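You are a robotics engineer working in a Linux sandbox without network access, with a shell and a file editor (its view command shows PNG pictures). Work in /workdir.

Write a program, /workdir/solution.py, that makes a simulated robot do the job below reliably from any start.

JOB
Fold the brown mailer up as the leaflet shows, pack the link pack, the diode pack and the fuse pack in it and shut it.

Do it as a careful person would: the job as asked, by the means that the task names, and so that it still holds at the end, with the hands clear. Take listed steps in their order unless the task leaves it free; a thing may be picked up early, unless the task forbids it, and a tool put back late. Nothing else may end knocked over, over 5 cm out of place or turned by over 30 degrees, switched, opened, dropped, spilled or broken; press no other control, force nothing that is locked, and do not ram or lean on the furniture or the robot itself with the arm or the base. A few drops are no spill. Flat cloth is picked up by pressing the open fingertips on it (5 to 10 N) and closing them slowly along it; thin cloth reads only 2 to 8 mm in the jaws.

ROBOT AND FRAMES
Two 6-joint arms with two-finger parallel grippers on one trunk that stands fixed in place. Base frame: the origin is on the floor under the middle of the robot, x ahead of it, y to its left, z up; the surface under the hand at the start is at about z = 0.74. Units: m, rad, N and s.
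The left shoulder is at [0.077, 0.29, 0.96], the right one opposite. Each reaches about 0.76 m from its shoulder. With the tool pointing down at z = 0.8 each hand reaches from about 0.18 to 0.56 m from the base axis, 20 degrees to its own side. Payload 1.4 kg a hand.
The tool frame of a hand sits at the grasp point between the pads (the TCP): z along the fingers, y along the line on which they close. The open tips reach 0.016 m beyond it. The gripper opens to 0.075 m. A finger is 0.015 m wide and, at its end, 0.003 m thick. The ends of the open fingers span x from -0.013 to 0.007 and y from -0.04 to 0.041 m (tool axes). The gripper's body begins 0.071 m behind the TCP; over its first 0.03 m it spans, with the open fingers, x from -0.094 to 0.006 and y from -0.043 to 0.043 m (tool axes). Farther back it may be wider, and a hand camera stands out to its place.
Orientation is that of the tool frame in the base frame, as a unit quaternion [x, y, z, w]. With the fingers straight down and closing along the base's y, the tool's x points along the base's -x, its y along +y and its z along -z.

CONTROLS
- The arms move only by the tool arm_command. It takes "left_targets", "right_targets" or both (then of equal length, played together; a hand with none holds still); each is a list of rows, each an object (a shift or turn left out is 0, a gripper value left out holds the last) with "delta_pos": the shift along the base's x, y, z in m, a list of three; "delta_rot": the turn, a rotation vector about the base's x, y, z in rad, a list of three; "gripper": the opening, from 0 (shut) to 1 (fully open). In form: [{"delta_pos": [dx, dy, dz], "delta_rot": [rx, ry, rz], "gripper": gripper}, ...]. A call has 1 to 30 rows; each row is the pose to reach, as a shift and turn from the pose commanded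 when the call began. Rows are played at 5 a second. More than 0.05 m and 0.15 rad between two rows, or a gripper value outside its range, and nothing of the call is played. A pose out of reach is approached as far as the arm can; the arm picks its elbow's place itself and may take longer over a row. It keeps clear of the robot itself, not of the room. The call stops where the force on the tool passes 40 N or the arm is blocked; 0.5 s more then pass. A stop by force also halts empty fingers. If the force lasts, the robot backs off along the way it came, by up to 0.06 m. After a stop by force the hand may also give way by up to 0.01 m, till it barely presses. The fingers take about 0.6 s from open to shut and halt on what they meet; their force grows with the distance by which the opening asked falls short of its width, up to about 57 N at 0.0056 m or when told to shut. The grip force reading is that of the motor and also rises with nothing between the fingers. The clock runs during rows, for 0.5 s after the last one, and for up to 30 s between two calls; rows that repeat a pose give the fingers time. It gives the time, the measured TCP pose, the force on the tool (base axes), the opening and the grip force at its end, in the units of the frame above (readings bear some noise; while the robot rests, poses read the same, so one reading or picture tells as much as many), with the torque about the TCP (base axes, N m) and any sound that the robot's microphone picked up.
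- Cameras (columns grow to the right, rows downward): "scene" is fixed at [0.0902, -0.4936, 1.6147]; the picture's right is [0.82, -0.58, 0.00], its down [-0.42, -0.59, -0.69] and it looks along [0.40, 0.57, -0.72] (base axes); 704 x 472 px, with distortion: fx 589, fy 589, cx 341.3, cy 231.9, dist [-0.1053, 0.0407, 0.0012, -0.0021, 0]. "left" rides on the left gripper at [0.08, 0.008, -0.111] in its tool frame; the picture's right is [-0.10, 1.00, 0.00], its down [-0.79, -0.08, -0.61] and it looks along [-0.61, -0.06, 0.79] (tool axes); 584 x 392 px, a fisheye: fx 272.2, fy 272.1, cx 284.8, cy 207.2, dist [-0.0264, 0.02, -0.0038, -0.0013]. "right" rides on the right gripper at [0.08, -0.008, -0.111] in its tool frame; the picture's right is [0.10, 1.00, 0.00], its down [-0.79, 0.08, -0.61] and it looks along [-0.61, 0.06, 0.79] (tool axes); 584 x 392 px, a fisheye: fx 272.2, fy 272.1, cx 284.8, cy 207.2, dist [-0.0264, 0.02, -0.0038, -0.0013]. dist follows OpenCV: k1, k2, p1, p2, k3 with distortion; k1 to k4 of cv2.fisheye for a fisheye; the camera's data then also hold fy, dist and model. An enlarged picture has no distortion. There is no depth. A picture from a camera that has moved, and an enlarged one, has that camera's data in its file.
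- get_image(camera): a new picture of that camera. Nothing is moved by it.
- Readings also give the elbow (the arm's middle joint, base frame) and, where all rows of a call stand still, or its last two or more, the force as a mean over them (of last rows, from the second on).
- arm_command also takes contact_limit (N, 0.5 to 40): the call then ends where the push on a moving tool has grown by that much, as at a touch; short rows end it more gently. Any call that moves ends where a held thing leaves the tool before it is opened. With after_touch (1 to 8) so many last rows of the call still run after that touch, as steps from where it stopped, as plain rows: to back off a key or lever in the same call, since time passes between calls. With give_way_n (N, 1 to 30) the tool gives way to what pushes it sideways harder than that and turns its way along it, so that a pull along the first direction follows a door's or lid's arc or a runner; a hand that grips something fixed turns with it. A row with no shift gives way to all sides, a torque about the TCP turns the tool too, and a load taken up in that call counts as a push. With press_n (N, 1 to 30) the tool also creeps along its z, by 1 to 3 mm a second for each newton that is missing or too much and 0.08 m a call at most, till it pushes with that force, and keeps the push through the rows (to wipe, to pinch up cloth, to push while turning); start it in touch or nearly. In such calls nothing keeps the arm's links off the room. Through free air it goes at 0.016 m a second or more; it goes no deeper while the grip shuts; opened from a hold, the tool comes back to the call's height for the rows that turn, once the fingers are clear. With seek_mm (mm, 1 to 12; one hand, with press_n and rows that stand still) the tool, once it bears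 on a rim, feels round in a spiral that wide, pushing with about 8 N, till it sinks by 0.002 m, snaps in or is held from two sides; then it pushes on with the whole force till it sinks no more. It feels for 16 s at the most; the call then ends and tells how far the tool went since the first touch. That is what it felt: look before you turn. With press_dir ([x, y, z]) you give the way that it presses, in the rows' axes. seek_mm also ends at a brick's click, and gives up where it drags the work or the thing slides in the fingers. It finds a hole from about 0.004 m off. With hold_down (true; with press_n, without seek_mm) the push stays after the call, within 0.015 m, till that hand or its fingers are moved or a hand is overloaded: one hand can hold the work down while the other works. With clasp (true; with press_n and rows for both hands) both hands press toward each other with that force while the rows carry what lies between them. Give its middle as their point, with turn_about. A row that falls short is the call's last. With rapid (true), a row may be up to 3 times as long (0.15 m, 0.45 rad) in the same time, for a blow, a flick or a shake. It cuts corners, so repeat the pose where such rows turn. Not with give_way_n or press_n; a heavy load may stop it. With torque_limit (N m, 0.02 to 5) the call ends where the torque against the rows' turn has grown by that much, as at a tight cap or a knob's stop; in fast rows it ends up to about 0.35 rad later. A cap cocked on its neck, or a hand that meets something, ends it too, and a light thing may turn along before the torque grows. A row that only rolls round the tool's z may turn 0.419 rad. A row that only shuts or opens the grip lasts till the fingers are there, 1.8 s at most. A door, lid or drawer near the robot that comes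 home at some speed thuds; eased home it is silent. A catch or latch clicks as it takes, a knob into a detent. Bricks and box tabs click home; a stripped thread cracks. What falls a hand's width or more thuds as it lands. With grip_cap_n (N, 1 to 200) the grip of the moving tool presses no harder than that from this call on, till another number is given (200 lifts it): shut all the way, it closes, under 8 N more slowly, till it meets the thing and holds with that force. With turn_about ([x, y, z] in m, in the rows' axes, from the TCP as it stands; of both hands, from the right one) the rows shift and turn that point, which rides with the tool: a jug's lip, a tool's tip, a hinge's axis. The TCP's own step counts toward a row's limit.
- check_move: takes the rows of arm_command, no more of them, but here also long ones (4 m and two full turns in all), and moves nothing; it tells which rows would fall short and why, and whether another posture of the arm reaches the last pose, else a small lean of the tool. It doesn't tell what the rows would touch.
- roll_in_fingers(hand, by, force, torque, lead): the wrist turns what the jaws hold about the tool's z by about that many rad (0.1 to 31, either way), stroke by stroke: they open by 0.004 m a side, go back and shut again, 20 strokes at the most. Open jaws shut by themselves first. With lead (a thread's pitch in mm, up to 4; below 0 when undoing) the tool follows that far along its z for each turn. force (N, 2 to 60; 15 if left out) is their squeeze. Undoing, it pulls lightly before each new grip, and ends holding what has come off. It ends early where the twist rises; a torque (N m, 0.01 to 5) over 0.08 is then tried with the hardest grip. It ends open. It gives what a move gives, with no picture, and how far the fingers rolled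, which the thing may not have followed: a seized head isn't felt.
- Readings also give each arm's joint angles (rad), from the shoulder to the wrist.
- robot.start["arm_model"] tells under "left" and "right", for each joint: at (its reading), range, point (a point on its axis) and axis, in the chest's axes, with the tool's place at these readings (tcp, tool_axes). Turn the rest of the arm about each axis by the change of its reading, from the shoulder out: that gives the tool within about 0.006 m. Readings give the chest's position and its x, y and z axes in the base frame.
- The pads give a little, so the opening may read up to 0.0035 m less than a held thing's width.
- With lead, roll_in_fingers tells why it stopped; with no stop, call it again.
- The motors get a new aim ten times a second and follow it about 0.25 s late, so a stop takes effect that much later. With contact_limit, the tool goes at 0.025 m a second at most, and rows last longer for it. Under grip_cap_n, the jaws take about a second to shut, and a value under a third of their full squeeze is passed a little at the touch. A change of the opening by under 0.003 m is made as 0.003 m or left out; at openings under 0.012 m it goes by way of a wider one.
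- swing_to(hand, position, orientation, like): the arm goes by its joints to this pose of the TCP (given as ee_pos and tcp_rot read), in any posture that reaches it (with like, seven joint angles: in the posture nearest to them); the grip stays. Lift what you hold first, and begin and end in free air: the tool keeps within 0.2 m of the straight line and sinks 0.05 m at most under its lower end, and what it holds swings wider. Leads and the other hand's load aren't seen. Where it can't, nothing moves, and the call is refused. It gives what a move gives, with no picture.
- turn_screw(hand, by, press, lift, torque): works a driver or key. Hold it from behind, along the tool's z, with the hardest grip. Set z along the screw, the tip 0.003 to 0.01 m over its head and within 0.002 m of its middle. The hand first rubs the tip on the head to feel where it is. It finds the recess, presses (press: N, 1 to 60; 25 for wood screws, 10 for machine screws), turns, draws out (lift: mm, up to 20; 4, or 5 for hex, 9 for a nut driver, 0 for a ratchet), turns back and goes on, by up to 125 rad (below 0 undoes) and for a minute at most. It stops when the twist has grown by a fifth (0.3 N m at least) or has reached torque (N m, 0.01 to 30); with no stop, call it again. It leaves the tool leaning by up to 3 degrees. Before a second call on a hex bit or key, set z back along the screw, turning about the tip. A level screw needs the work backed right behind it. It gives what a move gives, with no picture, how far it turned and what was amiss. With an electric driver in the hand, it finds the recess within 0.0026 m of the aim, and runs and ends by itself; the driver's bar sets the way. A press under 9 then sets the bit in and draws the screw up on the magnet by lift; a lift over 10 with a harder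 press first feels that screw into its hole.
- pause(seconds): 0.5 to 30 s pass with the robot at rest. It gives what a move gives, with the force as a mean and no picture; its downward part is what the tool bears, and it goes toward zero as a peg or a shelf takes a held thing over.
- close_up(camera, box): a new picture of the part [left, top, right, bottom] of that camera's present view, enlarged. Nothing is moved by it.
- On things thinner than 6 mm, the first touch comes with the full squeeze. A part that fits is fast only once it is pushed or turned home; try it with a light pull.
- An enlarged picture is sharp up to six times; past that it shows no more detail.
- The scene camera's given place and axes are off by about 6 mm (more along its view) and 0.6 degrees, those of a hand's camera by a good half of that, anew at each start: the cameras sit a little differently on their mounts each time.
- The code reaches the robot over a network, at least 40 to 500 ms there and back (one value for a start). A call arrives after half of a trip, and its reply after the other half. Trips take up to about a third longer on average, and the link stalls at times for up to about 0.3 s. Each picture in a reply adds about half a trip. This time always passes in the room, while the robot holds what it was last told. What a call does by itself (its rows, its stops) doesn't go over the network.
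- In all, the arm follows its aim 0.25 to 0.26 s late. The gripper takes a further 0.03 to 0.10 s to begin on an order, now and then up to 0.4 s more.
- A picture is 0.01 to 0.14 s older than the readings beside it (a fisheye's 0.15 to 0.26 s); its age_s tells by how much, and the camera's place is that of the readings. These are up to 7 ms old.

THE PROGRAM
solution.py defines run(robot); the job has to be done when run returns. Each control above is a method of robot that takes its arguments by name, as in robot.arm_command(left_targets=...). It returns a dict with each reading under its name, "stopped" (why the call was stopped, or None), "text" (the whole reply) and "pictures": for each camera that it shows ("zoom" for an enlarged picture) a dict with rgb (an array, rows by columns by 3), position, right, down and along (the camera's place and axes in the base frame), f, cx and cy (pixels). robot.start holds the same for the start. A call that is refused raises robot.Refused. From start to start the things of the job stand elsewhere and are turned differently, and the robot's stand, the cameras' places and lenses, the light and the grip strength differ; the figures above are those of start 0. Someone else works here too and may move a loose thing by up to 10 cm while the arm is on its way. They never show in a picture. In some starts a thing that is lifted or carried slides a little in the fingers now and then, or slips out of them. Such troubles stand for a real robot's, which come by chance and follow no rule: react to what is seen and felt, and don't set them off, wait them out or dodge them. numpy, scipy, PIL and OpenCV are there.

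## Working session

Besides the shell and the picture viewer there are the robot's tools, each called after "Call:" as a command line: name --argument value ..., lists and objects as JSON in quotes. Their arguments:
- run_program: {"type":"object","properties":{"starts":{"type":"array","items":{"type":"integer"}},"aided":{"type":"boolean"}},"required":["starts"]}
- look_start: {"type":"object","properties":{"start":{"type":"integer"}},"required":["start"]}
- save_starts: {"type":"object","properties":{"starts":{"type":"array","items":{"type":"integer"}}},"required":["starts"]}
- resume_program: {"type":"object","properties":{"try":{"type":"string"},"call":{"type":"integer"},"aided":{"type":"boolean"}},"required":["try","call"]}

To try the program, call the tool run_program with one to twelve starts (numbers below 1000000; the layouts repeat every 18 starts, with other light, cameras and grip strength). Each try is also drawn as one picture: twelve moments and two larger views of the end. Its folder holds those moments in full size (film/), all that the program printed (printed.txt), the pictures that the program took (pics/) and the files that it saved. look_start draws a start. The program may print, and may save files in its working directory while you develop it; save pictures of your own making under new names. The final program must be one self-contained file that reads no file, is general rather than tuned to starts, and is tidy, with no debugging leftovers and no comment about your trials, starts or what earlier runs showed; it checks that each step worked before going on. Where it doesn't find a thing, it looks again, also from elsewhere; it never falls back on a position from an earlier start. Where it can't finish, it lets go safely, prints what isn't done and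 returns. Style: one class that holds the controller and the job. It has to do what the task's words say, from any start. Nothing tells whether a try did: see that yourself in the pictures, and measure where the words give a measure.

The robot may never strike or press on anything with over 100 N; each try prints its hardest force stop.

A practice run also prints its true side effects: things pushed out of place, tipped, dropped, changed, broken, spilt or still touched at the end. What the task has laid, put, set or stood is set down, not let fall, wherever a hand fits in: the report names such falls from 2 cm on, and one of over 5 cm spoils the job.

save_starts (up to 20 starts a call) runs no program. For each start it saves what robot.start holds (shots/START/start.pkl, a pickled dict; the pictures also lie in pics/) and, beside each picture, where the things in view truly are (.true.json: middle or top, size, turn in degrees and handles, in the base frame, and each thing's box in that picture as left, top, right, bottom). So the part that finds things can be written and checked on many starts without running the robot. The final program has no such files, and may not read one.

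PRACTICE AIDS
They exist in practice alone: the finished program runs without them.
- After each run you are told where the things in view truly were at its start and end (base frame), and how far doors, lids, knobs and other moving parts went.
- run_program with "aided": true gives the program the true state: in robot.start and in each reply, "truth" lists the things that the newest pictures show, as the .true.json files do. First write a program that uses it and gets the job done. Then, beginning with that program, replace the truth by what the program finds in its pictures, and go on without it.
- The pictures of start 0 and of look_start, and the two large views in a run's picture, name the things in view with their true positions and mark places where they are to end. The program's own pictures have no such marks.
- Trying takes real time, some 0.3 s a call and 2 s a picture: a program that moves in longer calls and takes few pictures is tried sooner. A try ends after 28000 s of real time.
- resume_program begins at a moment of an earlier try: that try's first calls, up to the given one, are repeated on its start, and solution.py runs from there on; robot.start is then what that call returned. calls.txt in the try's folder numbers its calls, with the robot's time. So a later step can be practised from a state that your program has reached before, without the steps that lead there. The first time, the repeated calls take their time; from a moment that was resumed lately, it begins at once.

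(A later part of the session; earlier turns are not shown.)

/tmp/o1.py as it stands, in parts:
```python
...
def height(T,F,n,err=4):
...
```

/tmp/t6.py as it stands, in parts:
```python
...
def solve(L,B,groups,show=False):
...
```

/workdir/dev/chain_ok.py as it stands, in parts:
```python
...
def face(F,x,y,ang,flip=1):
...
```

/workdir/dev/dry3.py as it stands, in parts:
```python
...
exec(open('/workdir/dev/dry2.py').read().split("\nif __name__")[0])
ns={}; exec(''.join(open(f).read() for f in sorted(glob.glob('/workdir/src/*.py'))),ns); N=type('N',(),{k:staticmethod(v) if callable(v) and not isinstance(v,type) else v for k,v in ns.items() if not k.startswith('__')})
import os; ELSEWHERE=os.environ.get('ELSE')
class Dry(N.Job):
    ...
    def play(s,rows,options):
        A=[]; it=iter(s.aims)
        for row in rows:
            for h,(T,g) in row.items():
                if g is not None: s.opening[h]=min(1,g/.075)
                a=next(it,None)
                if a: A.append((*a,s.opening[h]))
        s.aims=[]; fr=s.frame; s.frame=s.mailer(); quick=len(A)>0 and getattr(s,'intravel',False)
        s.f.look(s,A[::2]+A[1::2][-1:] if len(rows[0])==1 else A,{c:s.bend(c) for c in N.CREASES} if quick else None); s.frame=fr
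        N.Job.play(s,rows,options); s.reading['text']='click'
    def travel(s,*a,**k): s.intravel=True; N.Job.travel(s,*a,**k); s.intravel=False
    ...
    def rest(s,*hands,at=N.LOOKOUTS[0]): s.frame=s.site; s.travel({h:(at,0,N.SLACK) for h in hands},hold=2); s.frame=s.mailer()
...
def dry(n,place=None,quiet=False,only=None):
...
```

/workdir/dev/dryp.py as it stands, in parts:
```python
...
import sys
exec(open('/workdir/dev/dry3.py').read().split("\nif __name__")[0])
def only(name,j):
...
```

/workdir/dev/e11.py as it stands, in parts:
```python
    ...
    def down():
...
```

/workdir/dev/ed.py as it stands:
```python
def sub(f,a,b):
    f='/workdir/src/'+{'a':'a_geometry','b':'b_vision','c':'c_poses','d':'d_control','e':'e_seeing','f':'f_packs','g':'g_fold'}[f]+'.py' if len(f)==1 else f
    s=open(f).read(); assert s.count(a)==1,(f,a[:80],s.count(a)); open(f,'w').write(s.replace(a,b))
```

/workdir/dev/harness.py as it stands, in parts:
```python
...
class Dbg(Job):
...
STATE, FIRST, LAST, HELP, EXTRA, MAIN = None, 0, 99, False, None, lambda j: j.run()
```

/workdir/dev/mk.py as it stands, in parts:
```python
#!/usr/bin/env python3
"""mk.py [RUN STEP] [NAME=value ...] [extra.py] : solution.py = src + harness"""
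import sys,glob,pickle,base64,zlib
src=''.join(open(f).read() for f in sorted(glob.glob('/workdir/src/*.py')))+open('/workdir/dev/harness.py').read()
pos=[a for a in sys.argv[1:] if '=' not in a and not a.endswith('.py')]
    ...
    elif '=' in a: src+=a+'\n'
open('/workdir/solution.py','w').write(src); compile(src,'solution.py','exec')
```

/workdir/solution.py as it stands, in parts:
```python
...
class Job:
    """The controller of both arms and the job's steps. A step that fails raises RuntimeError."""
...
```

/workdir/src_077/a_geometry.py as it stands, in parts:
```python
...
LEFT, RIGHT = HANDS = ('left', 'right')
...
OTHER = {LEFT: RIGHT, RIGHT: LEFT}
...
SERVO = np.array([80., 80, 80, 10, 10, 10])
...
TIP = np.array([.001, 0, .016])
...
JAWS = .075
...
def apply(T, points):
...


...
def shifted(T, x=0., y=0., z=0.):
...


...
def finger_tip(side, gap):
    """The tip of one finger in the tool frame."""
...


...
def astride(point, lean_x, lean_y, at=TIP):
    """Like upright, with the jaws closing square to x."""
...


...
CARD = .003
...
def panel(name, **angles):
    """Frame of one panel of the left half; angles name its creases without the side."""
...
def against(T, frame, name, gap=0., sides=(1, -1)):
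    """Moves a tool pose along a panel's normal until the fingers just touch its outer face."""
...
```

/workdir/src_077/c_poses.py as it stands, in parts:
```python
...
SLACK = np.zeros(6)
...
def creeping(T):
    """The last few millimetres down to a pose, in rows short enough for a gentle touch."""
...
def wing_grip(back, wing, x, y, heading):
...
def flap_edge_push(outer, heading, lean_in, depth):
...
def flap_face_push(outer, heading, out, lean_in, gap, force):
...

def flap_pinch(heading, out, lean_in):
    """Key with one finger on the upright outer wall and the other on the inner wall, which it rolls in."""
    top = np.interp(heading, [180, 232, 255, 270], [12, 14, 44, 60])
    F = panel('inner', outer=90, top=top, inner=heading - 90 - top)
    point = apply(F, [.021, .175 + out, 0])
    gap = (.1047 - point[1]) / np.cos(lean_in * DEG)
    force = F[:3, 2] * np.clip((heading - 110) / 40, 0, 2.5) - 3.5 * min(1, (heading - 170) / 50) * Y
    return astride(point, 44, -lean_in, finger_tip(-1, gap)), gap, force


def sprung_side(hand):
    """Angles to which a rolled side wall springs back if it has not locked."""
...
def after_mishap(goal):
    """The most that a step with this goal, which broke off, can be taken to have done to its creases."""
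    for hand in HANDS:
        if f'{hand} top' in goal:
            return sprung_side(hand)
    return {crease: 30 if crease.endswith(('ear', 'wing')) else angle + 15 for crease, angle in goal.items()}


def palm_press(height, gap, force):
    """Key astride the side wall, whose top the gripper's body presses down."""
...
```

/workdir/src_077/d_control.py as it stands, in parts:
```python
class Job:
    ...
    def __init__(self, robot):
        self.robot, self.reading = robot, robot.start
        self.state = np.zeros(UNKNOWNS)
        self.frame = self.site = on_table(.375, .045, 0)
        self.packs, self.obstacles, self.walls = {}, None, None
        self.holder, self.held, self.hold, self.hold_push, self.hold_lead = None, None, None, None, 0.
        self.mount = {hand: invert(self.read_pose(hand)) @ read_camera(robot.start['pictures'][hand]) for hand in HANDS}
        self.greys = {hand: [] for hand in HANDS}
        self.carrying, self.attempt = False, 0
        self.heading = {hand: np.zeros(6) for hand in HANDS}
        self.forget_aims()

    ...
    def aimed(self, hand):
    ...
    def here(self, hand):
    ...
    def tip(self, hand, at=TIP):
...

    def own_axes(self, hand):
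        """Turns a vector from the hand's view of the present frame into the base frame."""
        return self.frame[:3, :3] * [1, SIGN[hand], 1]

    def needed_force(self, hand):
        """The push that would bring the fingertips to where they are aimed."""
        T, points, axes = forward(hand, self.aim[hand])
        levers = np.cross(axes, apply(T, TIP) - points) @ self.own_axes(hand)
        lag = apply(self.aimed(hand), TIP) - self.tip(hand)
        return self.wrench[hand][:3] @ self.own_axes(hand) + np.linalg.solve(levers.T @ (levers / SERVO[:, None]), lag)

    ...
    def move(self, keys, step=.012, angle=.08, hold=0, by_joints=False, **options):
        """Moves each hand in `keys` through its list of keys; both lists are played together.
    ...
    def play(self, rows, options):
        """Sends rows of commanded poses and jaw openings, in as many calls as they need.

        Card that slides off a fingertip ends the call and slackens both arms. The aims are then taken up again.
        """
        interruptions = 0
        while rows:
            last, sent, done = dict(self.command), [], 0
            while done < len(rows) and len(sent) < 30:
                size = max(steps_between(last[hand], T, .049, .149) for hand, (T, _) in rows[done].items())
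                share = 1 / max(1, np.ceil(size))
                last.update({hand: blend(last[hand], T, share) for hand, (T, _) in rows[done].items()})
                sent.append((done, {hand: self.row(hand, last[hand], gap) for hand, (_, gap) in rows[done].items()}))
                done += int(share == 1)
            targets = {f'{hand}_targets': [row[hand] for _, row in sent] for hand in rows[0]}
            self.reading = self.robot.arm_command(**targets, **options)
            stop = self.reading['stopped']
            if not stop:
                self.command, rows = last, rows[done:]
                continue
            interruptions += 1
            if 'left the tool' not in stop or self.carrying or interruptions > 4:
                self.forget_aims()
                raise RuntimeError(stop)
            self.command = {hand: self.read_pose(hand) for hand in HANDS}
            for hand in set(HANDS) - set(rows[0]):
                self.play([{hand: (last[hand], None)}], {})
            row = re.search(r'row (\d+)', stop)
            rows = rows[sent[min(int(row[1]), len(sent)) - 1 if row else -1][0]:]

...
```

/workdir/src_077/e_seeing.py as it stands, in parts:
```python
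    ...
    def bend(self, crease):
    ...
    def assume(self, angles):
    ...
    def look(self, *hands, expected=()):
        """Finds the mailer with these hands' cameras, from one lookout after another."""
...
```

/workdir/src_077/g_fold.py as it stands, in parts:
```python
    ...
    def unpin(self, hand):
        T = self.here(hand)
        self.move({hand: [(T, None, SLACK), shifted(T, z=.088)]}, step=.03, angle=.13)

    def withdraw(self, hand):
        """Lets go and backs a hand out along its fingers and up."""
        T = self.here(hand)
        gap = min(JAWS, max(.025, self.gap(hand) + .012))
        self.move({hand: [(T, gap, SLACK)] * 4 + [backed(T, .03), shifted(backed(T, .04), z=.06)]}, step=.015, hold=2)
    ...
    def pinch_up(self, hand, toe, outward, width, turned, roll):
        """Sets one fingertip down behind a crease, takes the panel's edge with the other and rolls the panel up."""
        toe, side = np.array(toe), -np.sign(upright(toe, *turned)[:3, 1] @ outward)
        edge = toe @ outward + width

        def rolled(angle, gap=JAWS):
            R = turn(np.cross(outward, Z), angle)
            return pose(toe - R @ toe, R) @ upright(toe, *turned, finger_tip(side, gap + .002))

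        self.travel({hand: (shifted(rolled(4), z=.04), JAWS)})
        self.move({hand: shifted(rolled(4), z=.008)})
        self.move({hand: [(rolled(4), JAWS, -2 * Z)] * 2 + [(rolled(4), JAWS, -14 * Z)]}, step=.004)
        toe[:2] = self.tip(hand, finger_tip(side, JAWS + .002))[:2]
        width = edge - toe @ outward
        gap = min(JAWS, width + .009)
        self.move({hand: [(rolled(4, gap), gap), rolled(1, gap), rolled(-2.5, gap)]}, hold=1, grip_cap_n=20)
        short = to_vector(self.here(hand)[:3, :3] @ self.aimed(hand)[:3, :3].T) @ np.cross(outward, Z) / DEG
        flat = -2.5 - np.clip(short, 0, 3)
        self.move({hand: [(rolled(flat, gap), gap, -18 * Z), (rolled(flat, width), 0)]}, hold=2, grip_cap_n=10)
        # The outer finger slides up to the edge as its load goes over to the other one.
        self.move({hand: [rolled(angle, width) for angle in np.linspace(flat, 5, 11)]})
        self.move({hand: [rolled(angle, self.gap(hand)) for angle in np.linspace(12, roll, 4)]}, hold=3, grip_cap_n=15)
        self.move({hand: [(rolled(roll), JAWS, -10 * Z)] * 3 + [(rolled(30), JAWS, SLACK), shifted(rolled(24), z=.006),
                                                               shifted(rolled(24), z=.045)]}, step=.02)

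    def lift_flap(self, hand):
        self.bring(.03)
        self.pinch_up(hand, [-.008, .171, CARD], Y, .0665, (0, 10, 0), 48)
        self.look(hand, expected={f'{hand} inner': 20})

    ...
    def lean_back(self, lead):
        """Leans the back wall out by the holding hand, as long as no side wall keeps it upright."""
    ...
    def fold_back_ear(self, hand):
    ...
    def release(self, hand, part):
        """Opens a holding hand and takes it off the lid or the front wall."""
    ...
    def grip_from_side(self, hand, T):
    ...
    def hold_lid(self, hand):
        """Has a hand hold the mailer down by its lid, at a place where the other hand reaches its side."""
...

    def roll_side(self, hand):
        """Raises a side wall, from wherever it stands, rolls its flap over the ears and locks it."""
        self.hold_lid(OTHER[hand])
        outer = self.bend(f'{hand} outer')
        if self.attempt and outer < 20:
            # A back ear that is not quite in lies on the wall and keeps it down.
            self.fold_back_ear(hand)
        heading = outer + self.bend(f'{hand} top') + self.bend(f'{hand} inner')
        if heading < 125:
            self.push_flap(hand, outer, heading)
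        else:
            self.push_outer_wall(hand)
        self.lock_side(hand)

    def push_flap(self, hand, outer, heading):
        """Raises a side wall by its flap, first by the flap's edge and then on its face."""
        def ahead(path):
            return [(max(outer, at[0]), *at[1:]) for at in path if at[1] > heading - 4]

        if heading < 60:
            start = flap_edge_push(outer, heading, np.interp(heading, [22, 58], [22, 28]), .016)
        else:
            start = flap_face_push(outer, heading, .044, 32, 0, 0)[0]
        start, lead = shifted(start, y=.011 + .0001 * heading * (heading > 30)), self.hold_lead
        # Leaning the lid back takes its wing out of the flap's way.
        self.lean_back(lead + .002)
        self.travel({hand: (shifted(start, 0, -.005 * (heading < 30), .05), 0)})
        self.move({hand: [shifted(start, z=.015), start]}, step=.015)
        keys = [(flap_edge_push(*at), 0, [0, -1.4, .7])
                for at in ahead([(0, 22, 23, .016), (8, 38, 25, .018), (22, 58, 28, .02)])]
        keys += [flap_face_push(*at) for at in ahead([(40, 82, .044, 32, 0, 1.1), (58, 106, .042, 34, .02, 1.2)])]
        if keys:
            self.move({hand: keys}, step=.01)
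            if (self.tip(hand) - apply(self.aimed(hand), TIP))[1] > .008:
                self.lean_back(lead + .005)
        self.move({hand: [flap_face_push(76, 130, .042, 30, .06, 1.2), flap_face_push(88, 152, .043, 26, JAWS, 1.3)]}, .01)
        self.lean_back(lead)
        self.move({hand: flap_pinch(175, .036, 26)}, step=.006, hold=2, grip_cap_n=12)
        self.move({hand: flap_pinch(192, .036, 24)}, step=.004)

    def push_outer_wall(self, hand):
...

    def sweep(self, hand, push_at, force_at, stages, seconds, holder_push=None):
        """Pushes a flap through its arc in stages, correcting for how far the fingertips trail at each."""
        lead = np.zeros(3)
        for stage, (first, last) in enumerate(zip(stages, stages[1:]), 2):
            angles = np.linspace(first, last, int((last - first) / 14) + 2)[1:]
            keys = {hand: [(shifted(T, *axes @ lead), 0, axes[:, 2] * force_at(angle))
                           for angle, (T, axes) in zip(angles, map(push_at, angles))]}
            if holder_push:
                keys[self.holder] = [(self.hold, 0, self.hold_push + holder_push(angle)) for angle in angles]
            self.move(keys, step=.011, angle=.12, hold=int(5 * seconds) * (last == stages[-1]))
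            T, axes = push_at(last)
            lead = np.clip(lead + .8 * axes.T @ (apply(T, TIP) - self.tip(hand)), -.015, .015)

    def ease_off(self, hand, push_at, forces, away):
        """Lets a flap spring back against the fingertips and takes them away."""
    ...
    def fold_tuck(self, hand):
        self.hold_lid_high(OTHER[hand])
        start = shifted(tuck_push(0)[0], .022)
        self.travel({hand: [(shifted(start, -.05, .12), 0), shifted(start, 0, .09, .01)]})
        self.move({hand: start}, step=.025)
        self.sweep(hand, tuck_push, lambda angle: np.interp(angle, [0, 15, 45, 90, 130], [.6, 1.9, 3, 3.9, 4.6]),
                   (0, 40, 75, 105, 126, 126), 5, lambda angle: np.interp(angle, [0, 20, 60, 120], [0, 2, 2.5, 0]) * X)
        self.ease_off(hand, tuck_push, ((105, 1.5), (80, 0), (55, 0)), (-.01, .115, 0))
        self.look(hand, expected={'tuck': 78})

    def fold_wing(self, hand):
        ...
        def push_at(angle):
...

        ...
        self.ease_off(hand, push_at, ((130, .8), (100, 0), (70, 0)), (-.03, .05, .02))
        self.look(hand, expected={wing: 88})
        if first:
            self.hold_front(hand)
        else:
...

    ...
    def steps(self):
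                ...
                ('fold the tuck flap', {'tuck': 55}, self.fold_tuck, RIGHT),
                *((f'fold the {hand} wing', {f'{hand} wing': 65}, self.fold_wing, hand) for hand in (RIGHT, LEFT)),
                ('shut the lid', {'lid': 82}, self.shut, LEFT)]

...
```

```bash
cd /workdir && python3 dev/lg.py 077_start36 13 13 | grep -A32 -m1 "lock_side" | cut -c1-120; python3 dev/lg.py 077_start52 13 13 | grep -A13 -m1 "lock_side" | cut -c1-120
```

```text
251 lock_side R(24,91,42)e(3,0,2)g27f[-4,5,4] rt=9 ri=136
252 lock_side R(25,93,36)e(4,-3,5)g23f[-4,5,5] rbe=90 rt=14 ri=139
253 lock_side R(24,93,35)e(3,-7,9)g21f[-6,5,6] rt=22 ri=136
254 lock_side R(25,95,18)e(4,-5,7)g16f[-3,1,21] rt=43 ri=127
TEXT 255 row 4 (right hand): the held thing left the tool
257 press_wall R(25,98,21)e(4,-2,5)g10f[3,-2,-3] box(-2,2)0 rt=55 ri=123
TEXT 258 row 1 (right hand): the held thing left the tool
260 press_wall R(22,99,16)e(1,-1,5)g9.2f[-1,1,15] rt=60 ri=119
261 press_wall R(23,100,15)e(2,-0,4)g9.2f[-2,-1,22] rt=62
262 press_wall R(21,100,13)e(0,-0,2)g9.2f[-3,0,24] rt=66 ri=113
263 press_wall R(19,101,10)e(-2,1,-1)g9.5f[-4,0,27] rt=76 ri=104
264 press_wall R(20,98,19)e(-1,-2,3)g10f[2,-2,-4] rt=63 ri=116
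265 press_wall R(20,98,15)e(-1,-2,4)g10f[-3,1,16] rt=69 ri=110
266 press_wall R(18,98,14)e(-3,-2,3)g10f[-3,1,23]
267 press_wall R(18,98,13)e(-3,-2,2)g10f[-4,3,25]
268 press_wall R(14,101,8)e(-7,1,-3)g10f[-3,2,26]
269 press_wall R(21,100,19)e(0,-0,3)g9.2f[1,-1,-4] rt=66 ri=114
270 press_wall R(19,99,15)e(-2,-1,4)g9.2f[-3,2,15]
271 press_wall R(19,99,13)e(-2,-1,2)g9.2f[-4,1,22] rt=74 ri=107
272 press_wall R(17,100,11)e(-4,-0,-0)g9.2f[-2,-1,24] rt=78 ri=102
273 press_wall R(15,101,7)e(-6,1,-4)g9.2f[-3,0,27] rt=80 ri=100 heard: click, click
274 lock_side R(17,95,10)e(-4,-5,2)g18f[-5,-1,27] rt=91 ri=90
275 lock_side R(21,100,99)e(-0,0,2)g26f[-1,0,-4]
LOC v45 [0.393 0.066 0.753] 0.3s 0.95 off(2,1)0.1 lid=-3/1 lw=1/-3 rt=90/90 rw=5/1
278 steady L(56,86,102)e(-3,3,-5)g2.2f[6,0,14] box(2,1)0
242 lock_side R(28,83,44)e(7,-8,4)g28f[-4,5,5] rt=9 ri=131
243 lock_side R(28,85,40)e(7,-11,8)g19f[-5,6,6] rbe=90 rt=19 ri=137
244 lock_side R(27,86,38)e(6,-14,12)g17f[-5,4,8] box(0,7)1 rt=29 ri=133
245 lock_side R(28,90,18)e(7,-10,7)g8.6f[-2,2,19] rt=59 ri=121
246 press_wall R(25,90,21)e(4,-10,5)g10f[3,-2,1] rt=55
TEXT 247 row 5 (right hand): the held thing left the tool
249 press_wall R(24,92,17)e(3,-8,6)g9.4f[-2,-3,16] rt=61 ri=118
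250 press_wall R(23,91,16)e(2,-9,5)g9.4f[-2,0,20] rt=64 ri=116
251 press_wall R(22,93,13)e(1,-7,2)g9.4f[-4,-2,22] rt=71 ri=109
252 press_wall R(21,94,12)e(-0,-6,1)g9.6f[-2,-2,25] rt=81 ri=99 heard: click, click
253 lock_side R(21,89,12)e(0,-11,4)g18f[-3,-1,24] rt=84 ri=97
254 lock_side R(21,100,99)e(0,-0,2)g26f[0,-2,-3] ri=95
LOC v45 [0.394 0.062 1.264] 0.3s 0.96 off(1,0)-0.3 lid=-2/5! rt=84/90 rw=5/0
257 steady L(56,87,99)e(-3,4,-8)g2.3f[5,-1,15] box(1,0)-0
```

```bash
cd /workdir && python3 - <<'E'
exec(open('/workdir/dev/ed.py').read())
# pinch
sub('g','''for angle in np.linspace(flat, 5, 11)]})''','''for angle in np.linspace(flat, 5, 19)]})''')
sub('g','''(0, 10, 0), 48)''','''(0, 10, 0), 48 - .8 * self.attempt_bend(f'{hand} inner'))''') if 0 else None
sub('g','''        self.pinch_up(hand, [-.008, .171, CARD], Y, .0665, (0, 10, 0), 48)
''','''        self.pinch_up(hand, [-.008, .171, CARD], Y, .0665, (0, 10, 0), 48 - max(0, self.bend(f'{hand} inner') - 3))
''')
# release / wing
sub('g','''        T = self.here(hand)
        way = [(0, .055 * (part != 'front'), .08)]
        if (hand, part) == (RIGHT, 'lid'):
            # The wing by which the lid was raised is brushed back, out of the side flap's way.
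            way = [(0, .048, 0), (.013, .048, 0), *[(.025, .048, 0)] * 5, (.025, .075, .02), (0, .075, .08)]
        self.move({hand: [(T, 0, SLACK)] + [(T, .035)] * 3 + [shifted(T, *shift) for shift in way]}, step=.025)
''','''        T = self.here(hand)
        self.move({hand: [(T, 0, SLACK)] + [(T, .035)] * 3 + [shifted(T, 0, .055 * (part != 'front'), .08)]}, step=.025)
''')
s=open('/workdir/src/g_fold.py').read()
a=s.index('    def roll_side(self, hand):'); b=s.index('    def sweep(self')
new='''    def roll_side(self, hand):
        """Raises a side wall, from wherever it stands, rolls its flap over the ears and locks it."""
        self.hold_lid(OTHER[hand])
        outer, flap = self.bend(f'{hand} outer'), self.bend(f'{hand} top') + self.bend(f'{hand} inner')
        if self.attempt and outer < 8 and flap < 45:
            # A back ear that is not quite in lies on the wall and keeps it down.
            self.fold_back_ear(hand)
        if (self.attempt or hand == RIGHT) and outer < 38:
            self.bend_wing_back(hand)
        if outer < 38 and flap < 42:
            self.push_flap(hand, outer, outer + flap)
        else:
            # A flap that has been bent far is too limp to carry the wall up.
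            if outer < 38:
                self.push_corner(hand, outer)
            self.push_outer_wall(hand)
        self.lock_side(hand)

    def bend_wing_back(self, hand):
        """Bends a wing, such as the one by which the lid was raised, out of the side flap's way."""
        self.grip_from_side(hand, wing_grip(89, 3, .176, .126, 122))
        self.move({hand: (wing_grip(90, -13, .176, .126, 122), 0, X)}, hold=5)
        self.release(hand, 'wing')
        self.look(hand, expected={f'{hand} wing': -5})

    def push_flap(self, hand, outer, heading):
        """Raises a side wall by its flap, first by the flap's edge and then on its face."""
        def ahead(path):
            return [(max(outer, at[0]), *at[1:]) for at in path if at[1] > heading - 4]

        if heading < 60:
            start = flap_edge_push(outer, heading, np.interp(heading, [22, 58], [22, 28]), .016)
        else:
            start = flap_face_push(outer, heading, .044, 32, 0, 0)[0]
        start, lead = shifted(start, y=.011 + .0001 * heading * (heading > 30)), self.hold_lead
        # Leaning the lid back takes its wing further out of the way.
        self.lean_back(lead + .002)
        self.travel({hand: (shifted(start, 0, -.005 * (heading < 30), .05), 0)})
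        self.move({hand: creeping(start)}, step=.02)
        keys = [(flap_edge_push(*at), 0, [0, -1.4, .7])
                for at in ahead([(0, 22, 23, .016), (8, 38, 25, .018), (22, 58, 28, .02)])]
        keys += [flap_face_push(*at) for at in ahead([(40, 82, .044, 32, 0, 1.1), (58, 106, .042, 34, .02, 1.2)])]
        self.move({hand: keys}, step=.01)
        if self.lag(hand)[1] < -.009:
            raise RuntimeError('the side flap caught on something')
        self.move({hand: [flap_face_push(76, 130, .042, 30, .06, 1.2), flap_face_push(88, 152, .043, 26, JAWS, 1.3)]}, .01)
        self.lean_back(lead)
        self.move({hand: flap_pinch(175, .036, 26)}, step=.006, hold=2, grip_cap_n=12)
        if self.lag(hand)[1] < -.018:
            raise RuntimeError('the finger ran off the side flap')
        self.move({hand: flap_pinch(192, .036, 24)}, step=.004)

    def push_corner(self, hand, outer):
        """Bends a side wall up by its upper edge, so that it stays at half height."""
        start = shifted(corner_push(outer)[0], y=.016)
        self.travel({hand: (shifted(start, 0, .04, .05), 0)})
        self.move({hand: creeping(start)}, step=.02)
        self.sweep(hand, corner_push, lambda angle: 1.5 + .02 * angle, (outer, outer + 22, 68, 92), 3)
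        self.ease_off(hand, corner_push, ((70, 1), (45, 0)), (0, .06, .04))
        self.look(hand, expected={f'{hand} outer': 48})
        if self.bend(f'{hand} outer') < 35:
            raise RuntimeError('the side wall did not come up')

    def push_outer_wall(self, hand):
        """Stands up a side wall from half height with the outer finger, while the inner one bends its flap over."""
        def key(y, z, gap, force):
            return astride([.021, y, z], 44, -30, finger_tip(-1, gap)), gap, -force * Y

        self.travel({hand: key(.18, .14, JAWS, 0)})
        self.move({hand: [key(.175, .094, JAWS, 0), key(.14, .09, JAWS, 1), key(.115, .082, JAWS, 1)]}, step=.012)
        for at in ((.1, .08, JAWS, 1), (.092, .078, .06, 2), (.082, .076, .05, 4), (.072, .074, .044, 5)):
            self.move({hand: key(*at)}, step=.006, hold=3, grip_cap_n=12)

    def lock_side(self, hand):
        """Pinches the inner wall against the outer one and presses them down till the tabs click."""
        self.clicked = False
        self.move({hand: [flap_pinch(208, .036, 22), flap_pinch(220, .037, 19), flap_pinch(232, .038, 15)]}, step=.004)
        T, _, force = flap_pinch(255, .041, 4)
        self.move({hand: (T, .0165, force)}, step=.006)
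        self.move({hand: palm_press(.026, 0, 0)}, hold=4)
        if not .006 < self.gap(hand) < .024:
            raise RuntimeError('the inner wall did not come down inside the ears')
        self.move({hand: palm_press(.011, 0, 14)}, step=.006, hold=6, grip_cap_n=8)
        for gap in (.01, .0094, .0107):
            self.press_wall(hand, gap)
        self.move({hand: palm_press(.008, .018, 20)}, hold=4, grip_cap_n=20)
        T = palm_press(.012, 0, 0)[0]
        self.move({hand: [(T, .026, SLACK), shifted(T, z=.02), shifted(T, z=.085)]}, step=.025, hold=1)
        locked = dict.fromkeys(sprung_side(hand), 90)
        self.assume({f'{hand} front ear': 88, f'{hand} back ear': 88, **sprung_side(hand)})
        self.look(hand, expected=locked)
        # Only the outer wall shows in outline. It stays upright once the tabs hold, and they click only once.
        holds = self.bend(f'{hand} outer') > 78 and (self.clicked or self.attempt > 0)
        self.assume(locked if holds else {f'{hand} top': 40, f'{hand} inner': 72})

    def press_wall(self, hand, gap):
        """Presses a side wall's top ever harder with the gripper's body, while the jaws only guide it, till it clicks."""
        if not self.clicked:
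            self.move({hand: [palm_press(.016, .015, 0)] * 3 + [palm_press(.016, gap, 0)]}, hold=3, grip_cap_n=12)
        for force in (8, 14, 18, 22, 25):
            if not self.clicked:
                self.move({hand: palm_press(.011, gap, force)}, step=.006, hold=3, grip_cap_n=12)

'''
open('/workdir/src/g_fold.py','w').write(s[:a]+new+s[b:])
sub('g','''        for stage, (first, last) in enumerate(zip(stages, stages[1:]), 2):''','''        for first, last in zip(stages, stages[1:]):''')
sub('g','''            lead = np.clip(lead + .8 * axes.T @ (apply(T, TIP) - self.tip(hand)), -.015, .015)
''','''            error = axes.T @ (apply(T, TIP) - self.tip(hand))
            if np.linalg.norm(error) > .03:
                raise RuntimeError('the flap would not give way')
            lead = np.clip(lead + .8 * error, -.015, .015)
''')
sub('g','''(0, 40, 75, 105, 126, 126), 5,''','''(0, 34, 42, 60, 80, 105, 126, 126), 5,
                  ''')
sub('g','''        self.look(hand, expected={wing: 88})
        if first:''','''        self.assume({wing: 88})
        self.look(hand)
        if first:''')
sub('g','''{f'{hand} wing': 65}, self.fold_wing''','''{f'{hand} wing': 35}, self.fold_wing''')
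sub('c','''{crease: 30 if crease.endswith(('ear', 'wing')) else''','''{crease: 25 if crease.endswith(('ear', 'wing', 'tuck')) else''')
sub('c','''def flap_pinch(''','''def corner_push(outer):
    """Pose with the fingertips under the outer wall's upper edge, and the wall's axes."""
    F = panel('outer', outer=outer)
    lean_x, lean_in = np.interp(outer, [15, 80], [12, 36]), np.interp(outer, [15, 60, 95], [46, 38, 25])
    T = against(astride(apply(F, [.008, .158, 0]), lean_x, -lean_in), F, 'left outer')
    return shifted(T, z=max(0, .005 - apply(T, TIP)[2])), F[:3, :3]


def flap_pinch(''')
sub('d','''        self.carrying, self.attempt = False, 0''','''        self.carrying, self.clicked, self.attempt = False, False, 0''')
sub('d','''            stop = self.reading['stopped']
''','''            self.clicked |= 'click' in self.reading['text']
            stop = self.reading['stopped']
''')
sub('d','''    def own_axes(self, hand):''','''    def lag(self, hand):
        """From the fingertips to where they are aimed."""
        return apply(self.aimed(hand), TIP) - self.tip(hand)

    def own_axes(self, hand):''')
sub('d','''        lag = apply(self.aimed(hand), TIP) - self.tip(hand)
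        return self.wrench[hand][:3] @ self.own_axes(hand) + np.linalg.solve(levers.T @ (levers / SERVO[:, None]), lag)''','''        compliance = levers.T @ (levers / SERVO[:, None])
        return self.wrench[hand][:3] @ self.own_axes(hand) + np.linalg.solve(compliance, self.lag(hand))''')
sub('dev/dry3.py',"s.reading['text']='click'","s.clicked=True") if 0 else None
E
sed -i "s/s.reading\['text'\]='click'/s.clicked=True/" dev/dry3.py
grep -n -A3 "def fold_tuck" src/g_fold.py | head -2; grep -n -B1 -A3 "34, 42" src/g_fold.py
cat > /tmp/d.py <<'E'
exec(open('/workdir/dev/dry3.py').read().split("\nif __name__")[0])
f,j=dry(0)
for h in HANDS:
  for o,fl in ((12,60),(22,55),(50,70)):
    j.holder,j.held=N.OTHER[h],'lid'; j.hold=N.wing_grip(88,0,.162,.083,122); j.attempt=1
    j.assume({f'{h} outer':o,f'{h} top':2,f'{h} inner':fl,'lid':0,'tuck':0,'left wing':0,'right wing':0}); f.step=f'{h} {o} side'
    j.rest(*HANDS); j.travel({j.holder:j.hold}); j.roll_side(h)
print([ (o,np.round(1000*N.apply(N.corner_push(o)[0],N.TIP)).tolist()) for o in (8,15,25,45,68,92)])
E
python3 /tmp/d.py 2>&1 | tail -40 | cut -c1-170
```

```text
411:    def fold_tuck(self, hand):
412-        self.hold_lid_high(OTHER[hand])
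416-        self.sweep(hand, tuck_push, lambda angle: np.interp(angle, [0, 15, 45, 90, 130], [.6, 1.9, 3, 3.9, 4.6]),
417:                   (0, 34, 42, 60, 80, 105, 126, 126), 5,
418-                   lambda angle: np.interp(angle, [0, 20, 60, 120], [0, 2, 2.5, 0]) * X)
419-        self.ease_off(hand, tuck_push, ((105, 1.5), (80, 0), (55, 0)), (-.01, .115, 0))
420-        self.look(hand, expected={'tuck': 78})
  slide diode pack [ 0.61 -0.18 57.  ] [ 0.    -0.056] right lean 20
  !! make room call 8 limit right 0.00026 
  site [0.368 0.065]
  !! raise the front wall call 50 table left -3.26 row 3/7
  !! fold the right back ear call 72 table right -3.59 row 1/6
  !! left 12 side call 258 near right lid -3.14 row 6/7
  !! left 12 side call 258 near right rlw -5.5 row 6/7
  !! left 12 side call 266 wall -27.4 row 4/5
  !! left 12 side call 267 wall -11.3 row 0/5
  !! left 12 side call 271 wall -1.24 row 4/6
  !! left 22 side call 288 near right rlw -5.44 row 1/24
  !! left 22 side call 289 near right lid -3.14 row 6/7
  !! left 22 side call 289 near right rlw -5.5 row 6/7
  !! left 22 side call 297 wall -22.7 row 4/5
  !! left 22 side call 298 wall -6.47 row 0/5
  !! left 22 side call 302 wall -1.24 row 4/6
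  !! left 50 side call 319 near right rlw -5.44 row 1/24
  !! left 50 side call 320 near right lid -3.14 row 6/7
  !! left 50 side call 320 near right rlw -5.5 row 6/7
  !! right 12 side call 335 near right rlw -5.44 row 1/24
  !! right 12 side call 336 near left lid -3.14 row 6/7
  !! right 12 side call 336 near left llw -5.5 row 6/7
  !! right 22 side call 366 near left llw -5.29 row 0/24
  !! right 22 side call 367 near left lid -3.14 row 6/7
  !! right 22 side call 367 near left llw -5.5 row 6/7
  !! right 50 side call 397 near left llw -5.29 row 0/24
  !! right 50 side call 398 near left lid -3.14 row 6/7
  !! right 50 side call 398 near left llw -5.5 row 6/7
[(8, [8.0, 160.0, 5.0]), (15, [8.0, 160.0, 5.0]), (25, [8.0, 157.0, 15.0]), (45, [8.0, 147.0, 35.0]), (68, [8.0, 128.0, 50.0]), (92, [8.0, 107.0, 56.0])]
```

```bash
cd /workdir && python3 - <<'E'
exec(open('/workdir/dev/ed.py').read())
sub('g','''        self.travel({hand: (shifted(start, 0, .04, .05), 0)})
        self.move({hand: creeping(start)}, step=.02)
        self.sweep(hand, corner_push''','''        self.travel({hand: (shifted(start, 0, .032, .085), 0)})
        self.move({hand: [shifted(start, 0, .028, .022), *creeping(start)]}, step=.02)
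        self.sweep(hand, corner_push''')
sub('c','''[15, 60, 95], [46, 38, 25])''','''[15, 60, 95], [39, 38, 25])''')
E
cat > dev/mk2.py <<'E'
#!/usr/bin/env python3
"""mk2.py RUN:STEP:LAST[:flag,flag] ... [extra.py] : several resumable states in one solution.py, picked by time"""
import sys,glob,pickle,base64,zlib
src=''.join(open(f).read() for f in sorted(glob.glob('/workdir/src/*.py')))+open('/workdir/dev/harness.py').read()+'CASES=[]\n'
for a in sys.argv[1:]:
    if a.endswith('.py'): continue
    run,step,last,*flags=a.split(':')
    f=glob.glob(f'/workdir/runs/{run}*/state{int(step):02d}.pkl')[0]; raw=open(f,'rb').read(); st=pickle.loads(raw)
    src+=f"CASES.append((pickle.loads(zlib.decompress(base64.b64decode({base64.b64encode(zlib.compress(raw))!r}))),{last},{flags[0].split(',') if flags else []}))\n"; print('try',f.split('/')[-2],'call',st['link'][0])
src+='''
Dbg.clicked=False
_run=run
def run(robot):
    global STATE,FIRST,LAST
    r=robot.start
    STATE,LAST,Dbg.flags=min(CASES,key=lambda c:abs(c[0]['job']['reading']['t']-r['t'])+100*np.abs(np.subtract(c[0]['job']['reading']['left_joint angles'],r.get('left_joint angles',c[0]['job']['reading']['left_joint angles']))).sum())
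    FIRST=STATE['i']; _run(robot)
'''
for a in sys.argv[1:]:
    if a.endswith('.py'): src+=open(a).read()
open('/workdir/solution.py','w').write(src); compile(src,'solution.py','exec')
E
cat > dev/x1.py <<'E'
def _bend(s,hand):
    if s.attempt or 'nobend' not in s.flags: Job.bend_wing_back(s,hand)
Dbg.bend_wing_back=_bend
def _lag(s,hand):
    return np.zeros(3) if 'noabort' in s.flags and not s.attempt and sys._getframe(1).f_code.co_name=='push_flap' else Job.lag(s,hand)
Dbg.lag=_lag
E
python3 dev/mk2.py 077_start42:12:13 077_start44:13:13:nobend,noabort 077_start49:13:13:nobend,noabort dev/x1.py
```

```text
try 077_start42 call 211
try 077_start44 call 223
try 077_start49 call 239
```

Call:
resume_program --try "077_start42" --call 211 --aided true

```text
start 42: the program ran to its end; ended at 602 s after 89 calls; force stops 0; side effects: mailer lid is still touched; mailer left dust is still touched; picture: runs/078_start42/film.png
truly, at the start (base frame, m): brown mailer middle [0.436, 0.152, 0.741], turned -88.0 degrees; link pack middle [0.569, -0.149, 0.748], turned 9.0 degrees; brown mailer inside top [0.44, 0.152, 0.743], turned -88.0 degrees; diode pack middle [0.621, -0.052, 0.748], turned -139.0 degrees; fuse pack middle [0.551, 0.445, 0.748], turned -116.0 degrees; two-stud strip middle [0.36, -0.305, 0.745], turned -5.0 degrees; brown mailer left front ear middle [0.344, 0.274, 0.741], turned to -0.0 degrees (shut 90.0, open 0.0); beige fuse middle [0.415, -0.615, 0.745], turned -2.0 degrees; orange riser middle [0.45, -0.3, 0.745], turned -86.0 degrees; three-stud strip middle [0.4, -0.25, 0.745], turned 1.0 degrees; brown mailer front wall middle [0.347, 0.149, 0.741], turned to 0.0 degrees (shut 90.0, open 0.0); brown mailer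 left outer wall middle [0.431, 0.287, 0.741], turned to -0.0 degrees (shut 90.0, open 0.0); blue switch middle [0.407, -0.67, 0.753], slid to 0.0 (shut 0.0, open 0.006); brown mailer left wall top middle [0.43, 0.323, 0.741], turned to 0.0 degrees (shut 90.0, open 0.0); blue switch module middle [0.41, -0.67, 0.745], turned 3.0 degrees; brown mailer left inner wall middle [0.429, 0.359, 0.741], turned to 0.0 degrees (shut 90.0, open 0.0)
truly, at the end (base frame, m): brown mailer middle [0.397, 0.087, 0.741], turned -89.0 degrees; link pack middle [0.604, -0.173, 0.748], turned 10.0 degrees; brown mailer inside top [0.401, 0.087, 0.743], turned -89.0 degrees; diode pack middle [0.478, -0.185, 0.748], turned -139.0 degrees; fuse pack middle [0.551, 0.445, 0.748], turned -116.0 degrees; brown mailer left lid wing middle [0.453, 0.203, 0.862], turned to 0.4 degrees (shut 90.0, open 0.0); brown mailer left wall top middle [0.396, 0.187, 0.807], turned to 89.7 degrees (shut 90.0, open 0.0); brown mailer left inner wall middle [0.396, 0.183, 0.775], turned to 89.7 degrees (shut 90.0, open 0.0); brown mailer left outer wall middle [0.396, 0.19, 0.774], turned to 89.6 degrees (shut 90.0, open 0.0); brown mailer lid middle [0.454, 0.087, 0.861], turned to -2.1 degrees (shut 90.0, open 0.0); brown mailer left front ear middle [0.365, 0.187, 0.773], turned to 89.5 degrees (shut 90.0, open 0.0); brown mailer back wall middle [0.453, 0.087, 0.774], turned to 90.8 degrees (shut 90.0, open 0.0); brown mailer tuck flap middle [0.456, 0.087, 0.945], turned to 0.1 degrees (shut 90.0, open 0.0); brown mailer right lid wing middle [0.455, -0.029, 0.862], turned to -1.3 degrees (shut 90.0, open 0.0); brown mailer right wall top middle [0.398, -0.013, 0.807], turned to 90.0 degrees (shut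 90.0, open 0.0); brown mailer right front ear middle [0.366, -0.013, 0.773], turned to 89.5 degrees (shut 90.0, open 0.0)
truly, parts that move: brown mailer left front ear turns from 90 (shut) to 0 (open) degrees: -0 at the start, -18.9 to 149.9 on the way, 89.5 at the end; brown mailer front wall turns from 90 (shut) to 0 (open) degrees: 0 at the start, 0 to 143.3 on the way, 89.8 at the end; brown mailer left outer wall turns from 90 (shut) to 0 (open) degrees: -0 at the start, -1.5 to 90.5 on the way, 89.6 at the end; blue switch slides from 0 (shut) to 6 (open) mm: 0 at the start, 0 to 0 on the way, 0 at the end; brown mailer left wall top turns from 90 (shut) to 0 (open) degrees: 0 at the start, -4.6 to 90.3 on the way, 89.7 at the end; brown mailer left inner wall turns from 90 (shut) to 0 (open) degrees: 0 at the start, 0 to 136.1 on the way, 89.7 at the end; brown mailer right front ear turns from 90 (shut) to 0 (open) degrees: -0 at the start, -18.9 to 149.2 on the way, 89.5 at the end; brown mailer right inner wall turns from 90 (shut) to 0 (open) degrees: 0 at the start, 0 to 137.1 on the way, 89.4 at the end
Setback: the finger ran off the side flap
END roll in the right side 300 602  box(1,-0)0 back=91 lid=-2 lfe=90 lbe=90 lo=90 lt=90 li=90 rt=90 rw=-1
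```

Call:
resume_program --try "077_start44" --call 223 --aided true

```text
start 44: the program ran to its end; ended at 608 s after 99 calls; force stops 0; side effects: mailer lid is still touched; mailer left dust is still touched; picture: runs/079_start44/film.png
truly, at the start (base frame, m): brown mailer middle [0.271, 0.025, 0.741], turned -75.0 degrees; link pack middle [0.402, -0.242, 0.748], turned 46.0 degrees; brown mailer inside top [0.275, 0.026, 0.743], turned -75.0 degrees; diode pack middle [0.564, -0.249, 0.748], turned 40.0 degrees; fuse pack middle [0.508, 0.243, 0.748], turned 64.0 degrees; brown mailer left back ear middle [0.324, 0.168, 0.741], turned to 0.0 degrees (shut 90.0, open 0.0); brown mailer left outer wall middle [0.237, 0.157, 0.741], turned to -0.0 degrees (shut 90.0, open 0.0); brown mailer back wall middle [0.357, 0.048, 0.741], turned to -0.0 degrees (shut 90.0, open 0.0); brown mailer left wall top middle [0.228, 0.191, 0.741], turned to 0.0 degrees (shut 90.0, open 0.0); brown mailer left lid wing middle [0.413, 0.182, 0.741], turned to 0.0 degrees (shut 90.0, open 0.0); brown mailer left inner wall middle [0.219, 0.226, 0.741], turned to 0.0 degrees (shut 90.0, open 0.0); brown mailer lid middle [0.442, 0.07, 0.741], turned to -0.0 degrees (shut 90.0, open 0.0); brown mailer left front ear middle [0.155, 0.124, 0.741], turned to -0.0 degrees (shut 90.0, open 0.0); brown mailer front wall middle [0.185, 0.003, 0.741], turned to 0.0 degrees (shut 90.0, open 0.0); two-stud strip middle [0.26, -0.455, 0.745], turned -5.0 degrees; three-stud strip middle [0.3, -0.4, 0.745], turned 1.0 degrees
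truly, at the end (base frame, m): brown mailer middle [0.395, 0.059, 0.742], turned -88.0 degrees; link pack middle [0.405, -0.281, 0.748], turned 46.0 degrees; brown mailer inside top [0.399, 0.059, 0.743], turned -88.0 degrees; diode pack middle [0.564, -0.249, 0.748], turned 40.0 degrees; fuse pack middle [0.51, 0.259, 0.748], turned 65.0 degrees; brown mailer left lid wing middle [0.447, 0.177, 0.862], turned to 0.5 degrees (shut 90.0, open 0.0); brown mailer left wall top middle [0.391, 0.159, 0.807], turned to 90.1 degrees (shut 90.0, open 0.0); brown mailer left back ear middle [0.422, 0.16, 0.772], turned to 89.5 degrees (shut 90.0, open 0.0); brown mailer left inner wall middle [0.391, 0.155, 0.775], turned to 89.2 degrees (shut 90.0, open 0.0); brown mailer left outer wall middle [0.391, 0.162, 0.774], turned to 89.6 degrees (shut 90.0, open 0.0); brown mailer lid middle [0.451, 0.061, 0.861], turned to -2.6 degrees (shut 90.0, open 0.0); brown mailer left front ear middle [0.36, 0.158, 0.773], turned to 89.5 degrees (shut 90.0, open 0.0); brown mailer back wall middle [0.45, 0.061, 0.774], turned to 91.2 degrees (shut 90.0, open 0.0); brown mailer tuck flap middle [0.453, 0.061, 0.945], turned to 0.0 degrees (shut 90.0, open 0.0); brown mailer right lid wing middle [0.456, -0.055, 0.862], turned to -1.2 degrees (shut 90.0, open 0.0); brown mailer right wall top middle [0.398, -0.041, 0.807], turned to 84.0 degrees (shut 90.0, open 0.0)
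truly, parts that move: brown mailer left back ear turns from 90 (shut) to 0 (open) degrees: 0 at the start, -0.1 to 150.8 on the way, 89.5 at the end; brown mailer left outer wall turns from 90 (shut) to 0 (open) degrees: -0 at the start, -0.1 to 90.4 on the way, 89.6 at the end; brown mailer back wall turns from 90 (shut) to 0 (open) degrees: -0 at the start, -0.1 to 93.5 on the way, 91.2 at the end; brown mailer left wall top turns from 90 (shut) to 0 (open) degrees: 0 at the start, 0 to 91.3 on the way, 90.1 at the end; brown mailer left lid wing turns from 90 (shut) to 0 (open) degrees: 0 at the start, -1.2 to 2.5 on the way, 0.5 at the end; brown mailer left inner wall turns from 90 (shut) to 0 (open) degrees: 0 at the start, 0 to 134.2 on the way, 89.2 at the end; brown mailer lid turns from 90 (shut) to 0 (open) degrees: -0 at the start, -3.9 to 11.3 on the way, -2.6 at the end; brown mailer left front ear turns from 90 (shut) to 0 (open) degrees: -0 at the start, -25.3 to 149.9 on the way, 89.5 at the end
Setback: the right top did not stay folded
END roll in the right side 322 608  box(1,-0)-1 back=91 lid=-3 lfe=90 lbe=90 lo=90 lt=90 li=89 rt=84 rw=-1
```

```bash
ls -d /workdir/runs/07[89]* /workdir/runs/08*
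```

```text
/workdir/runs/078_start42
/workdir/runs/079_start44ls: cannot access '/workdir/runs/08*': No such file or directory
```

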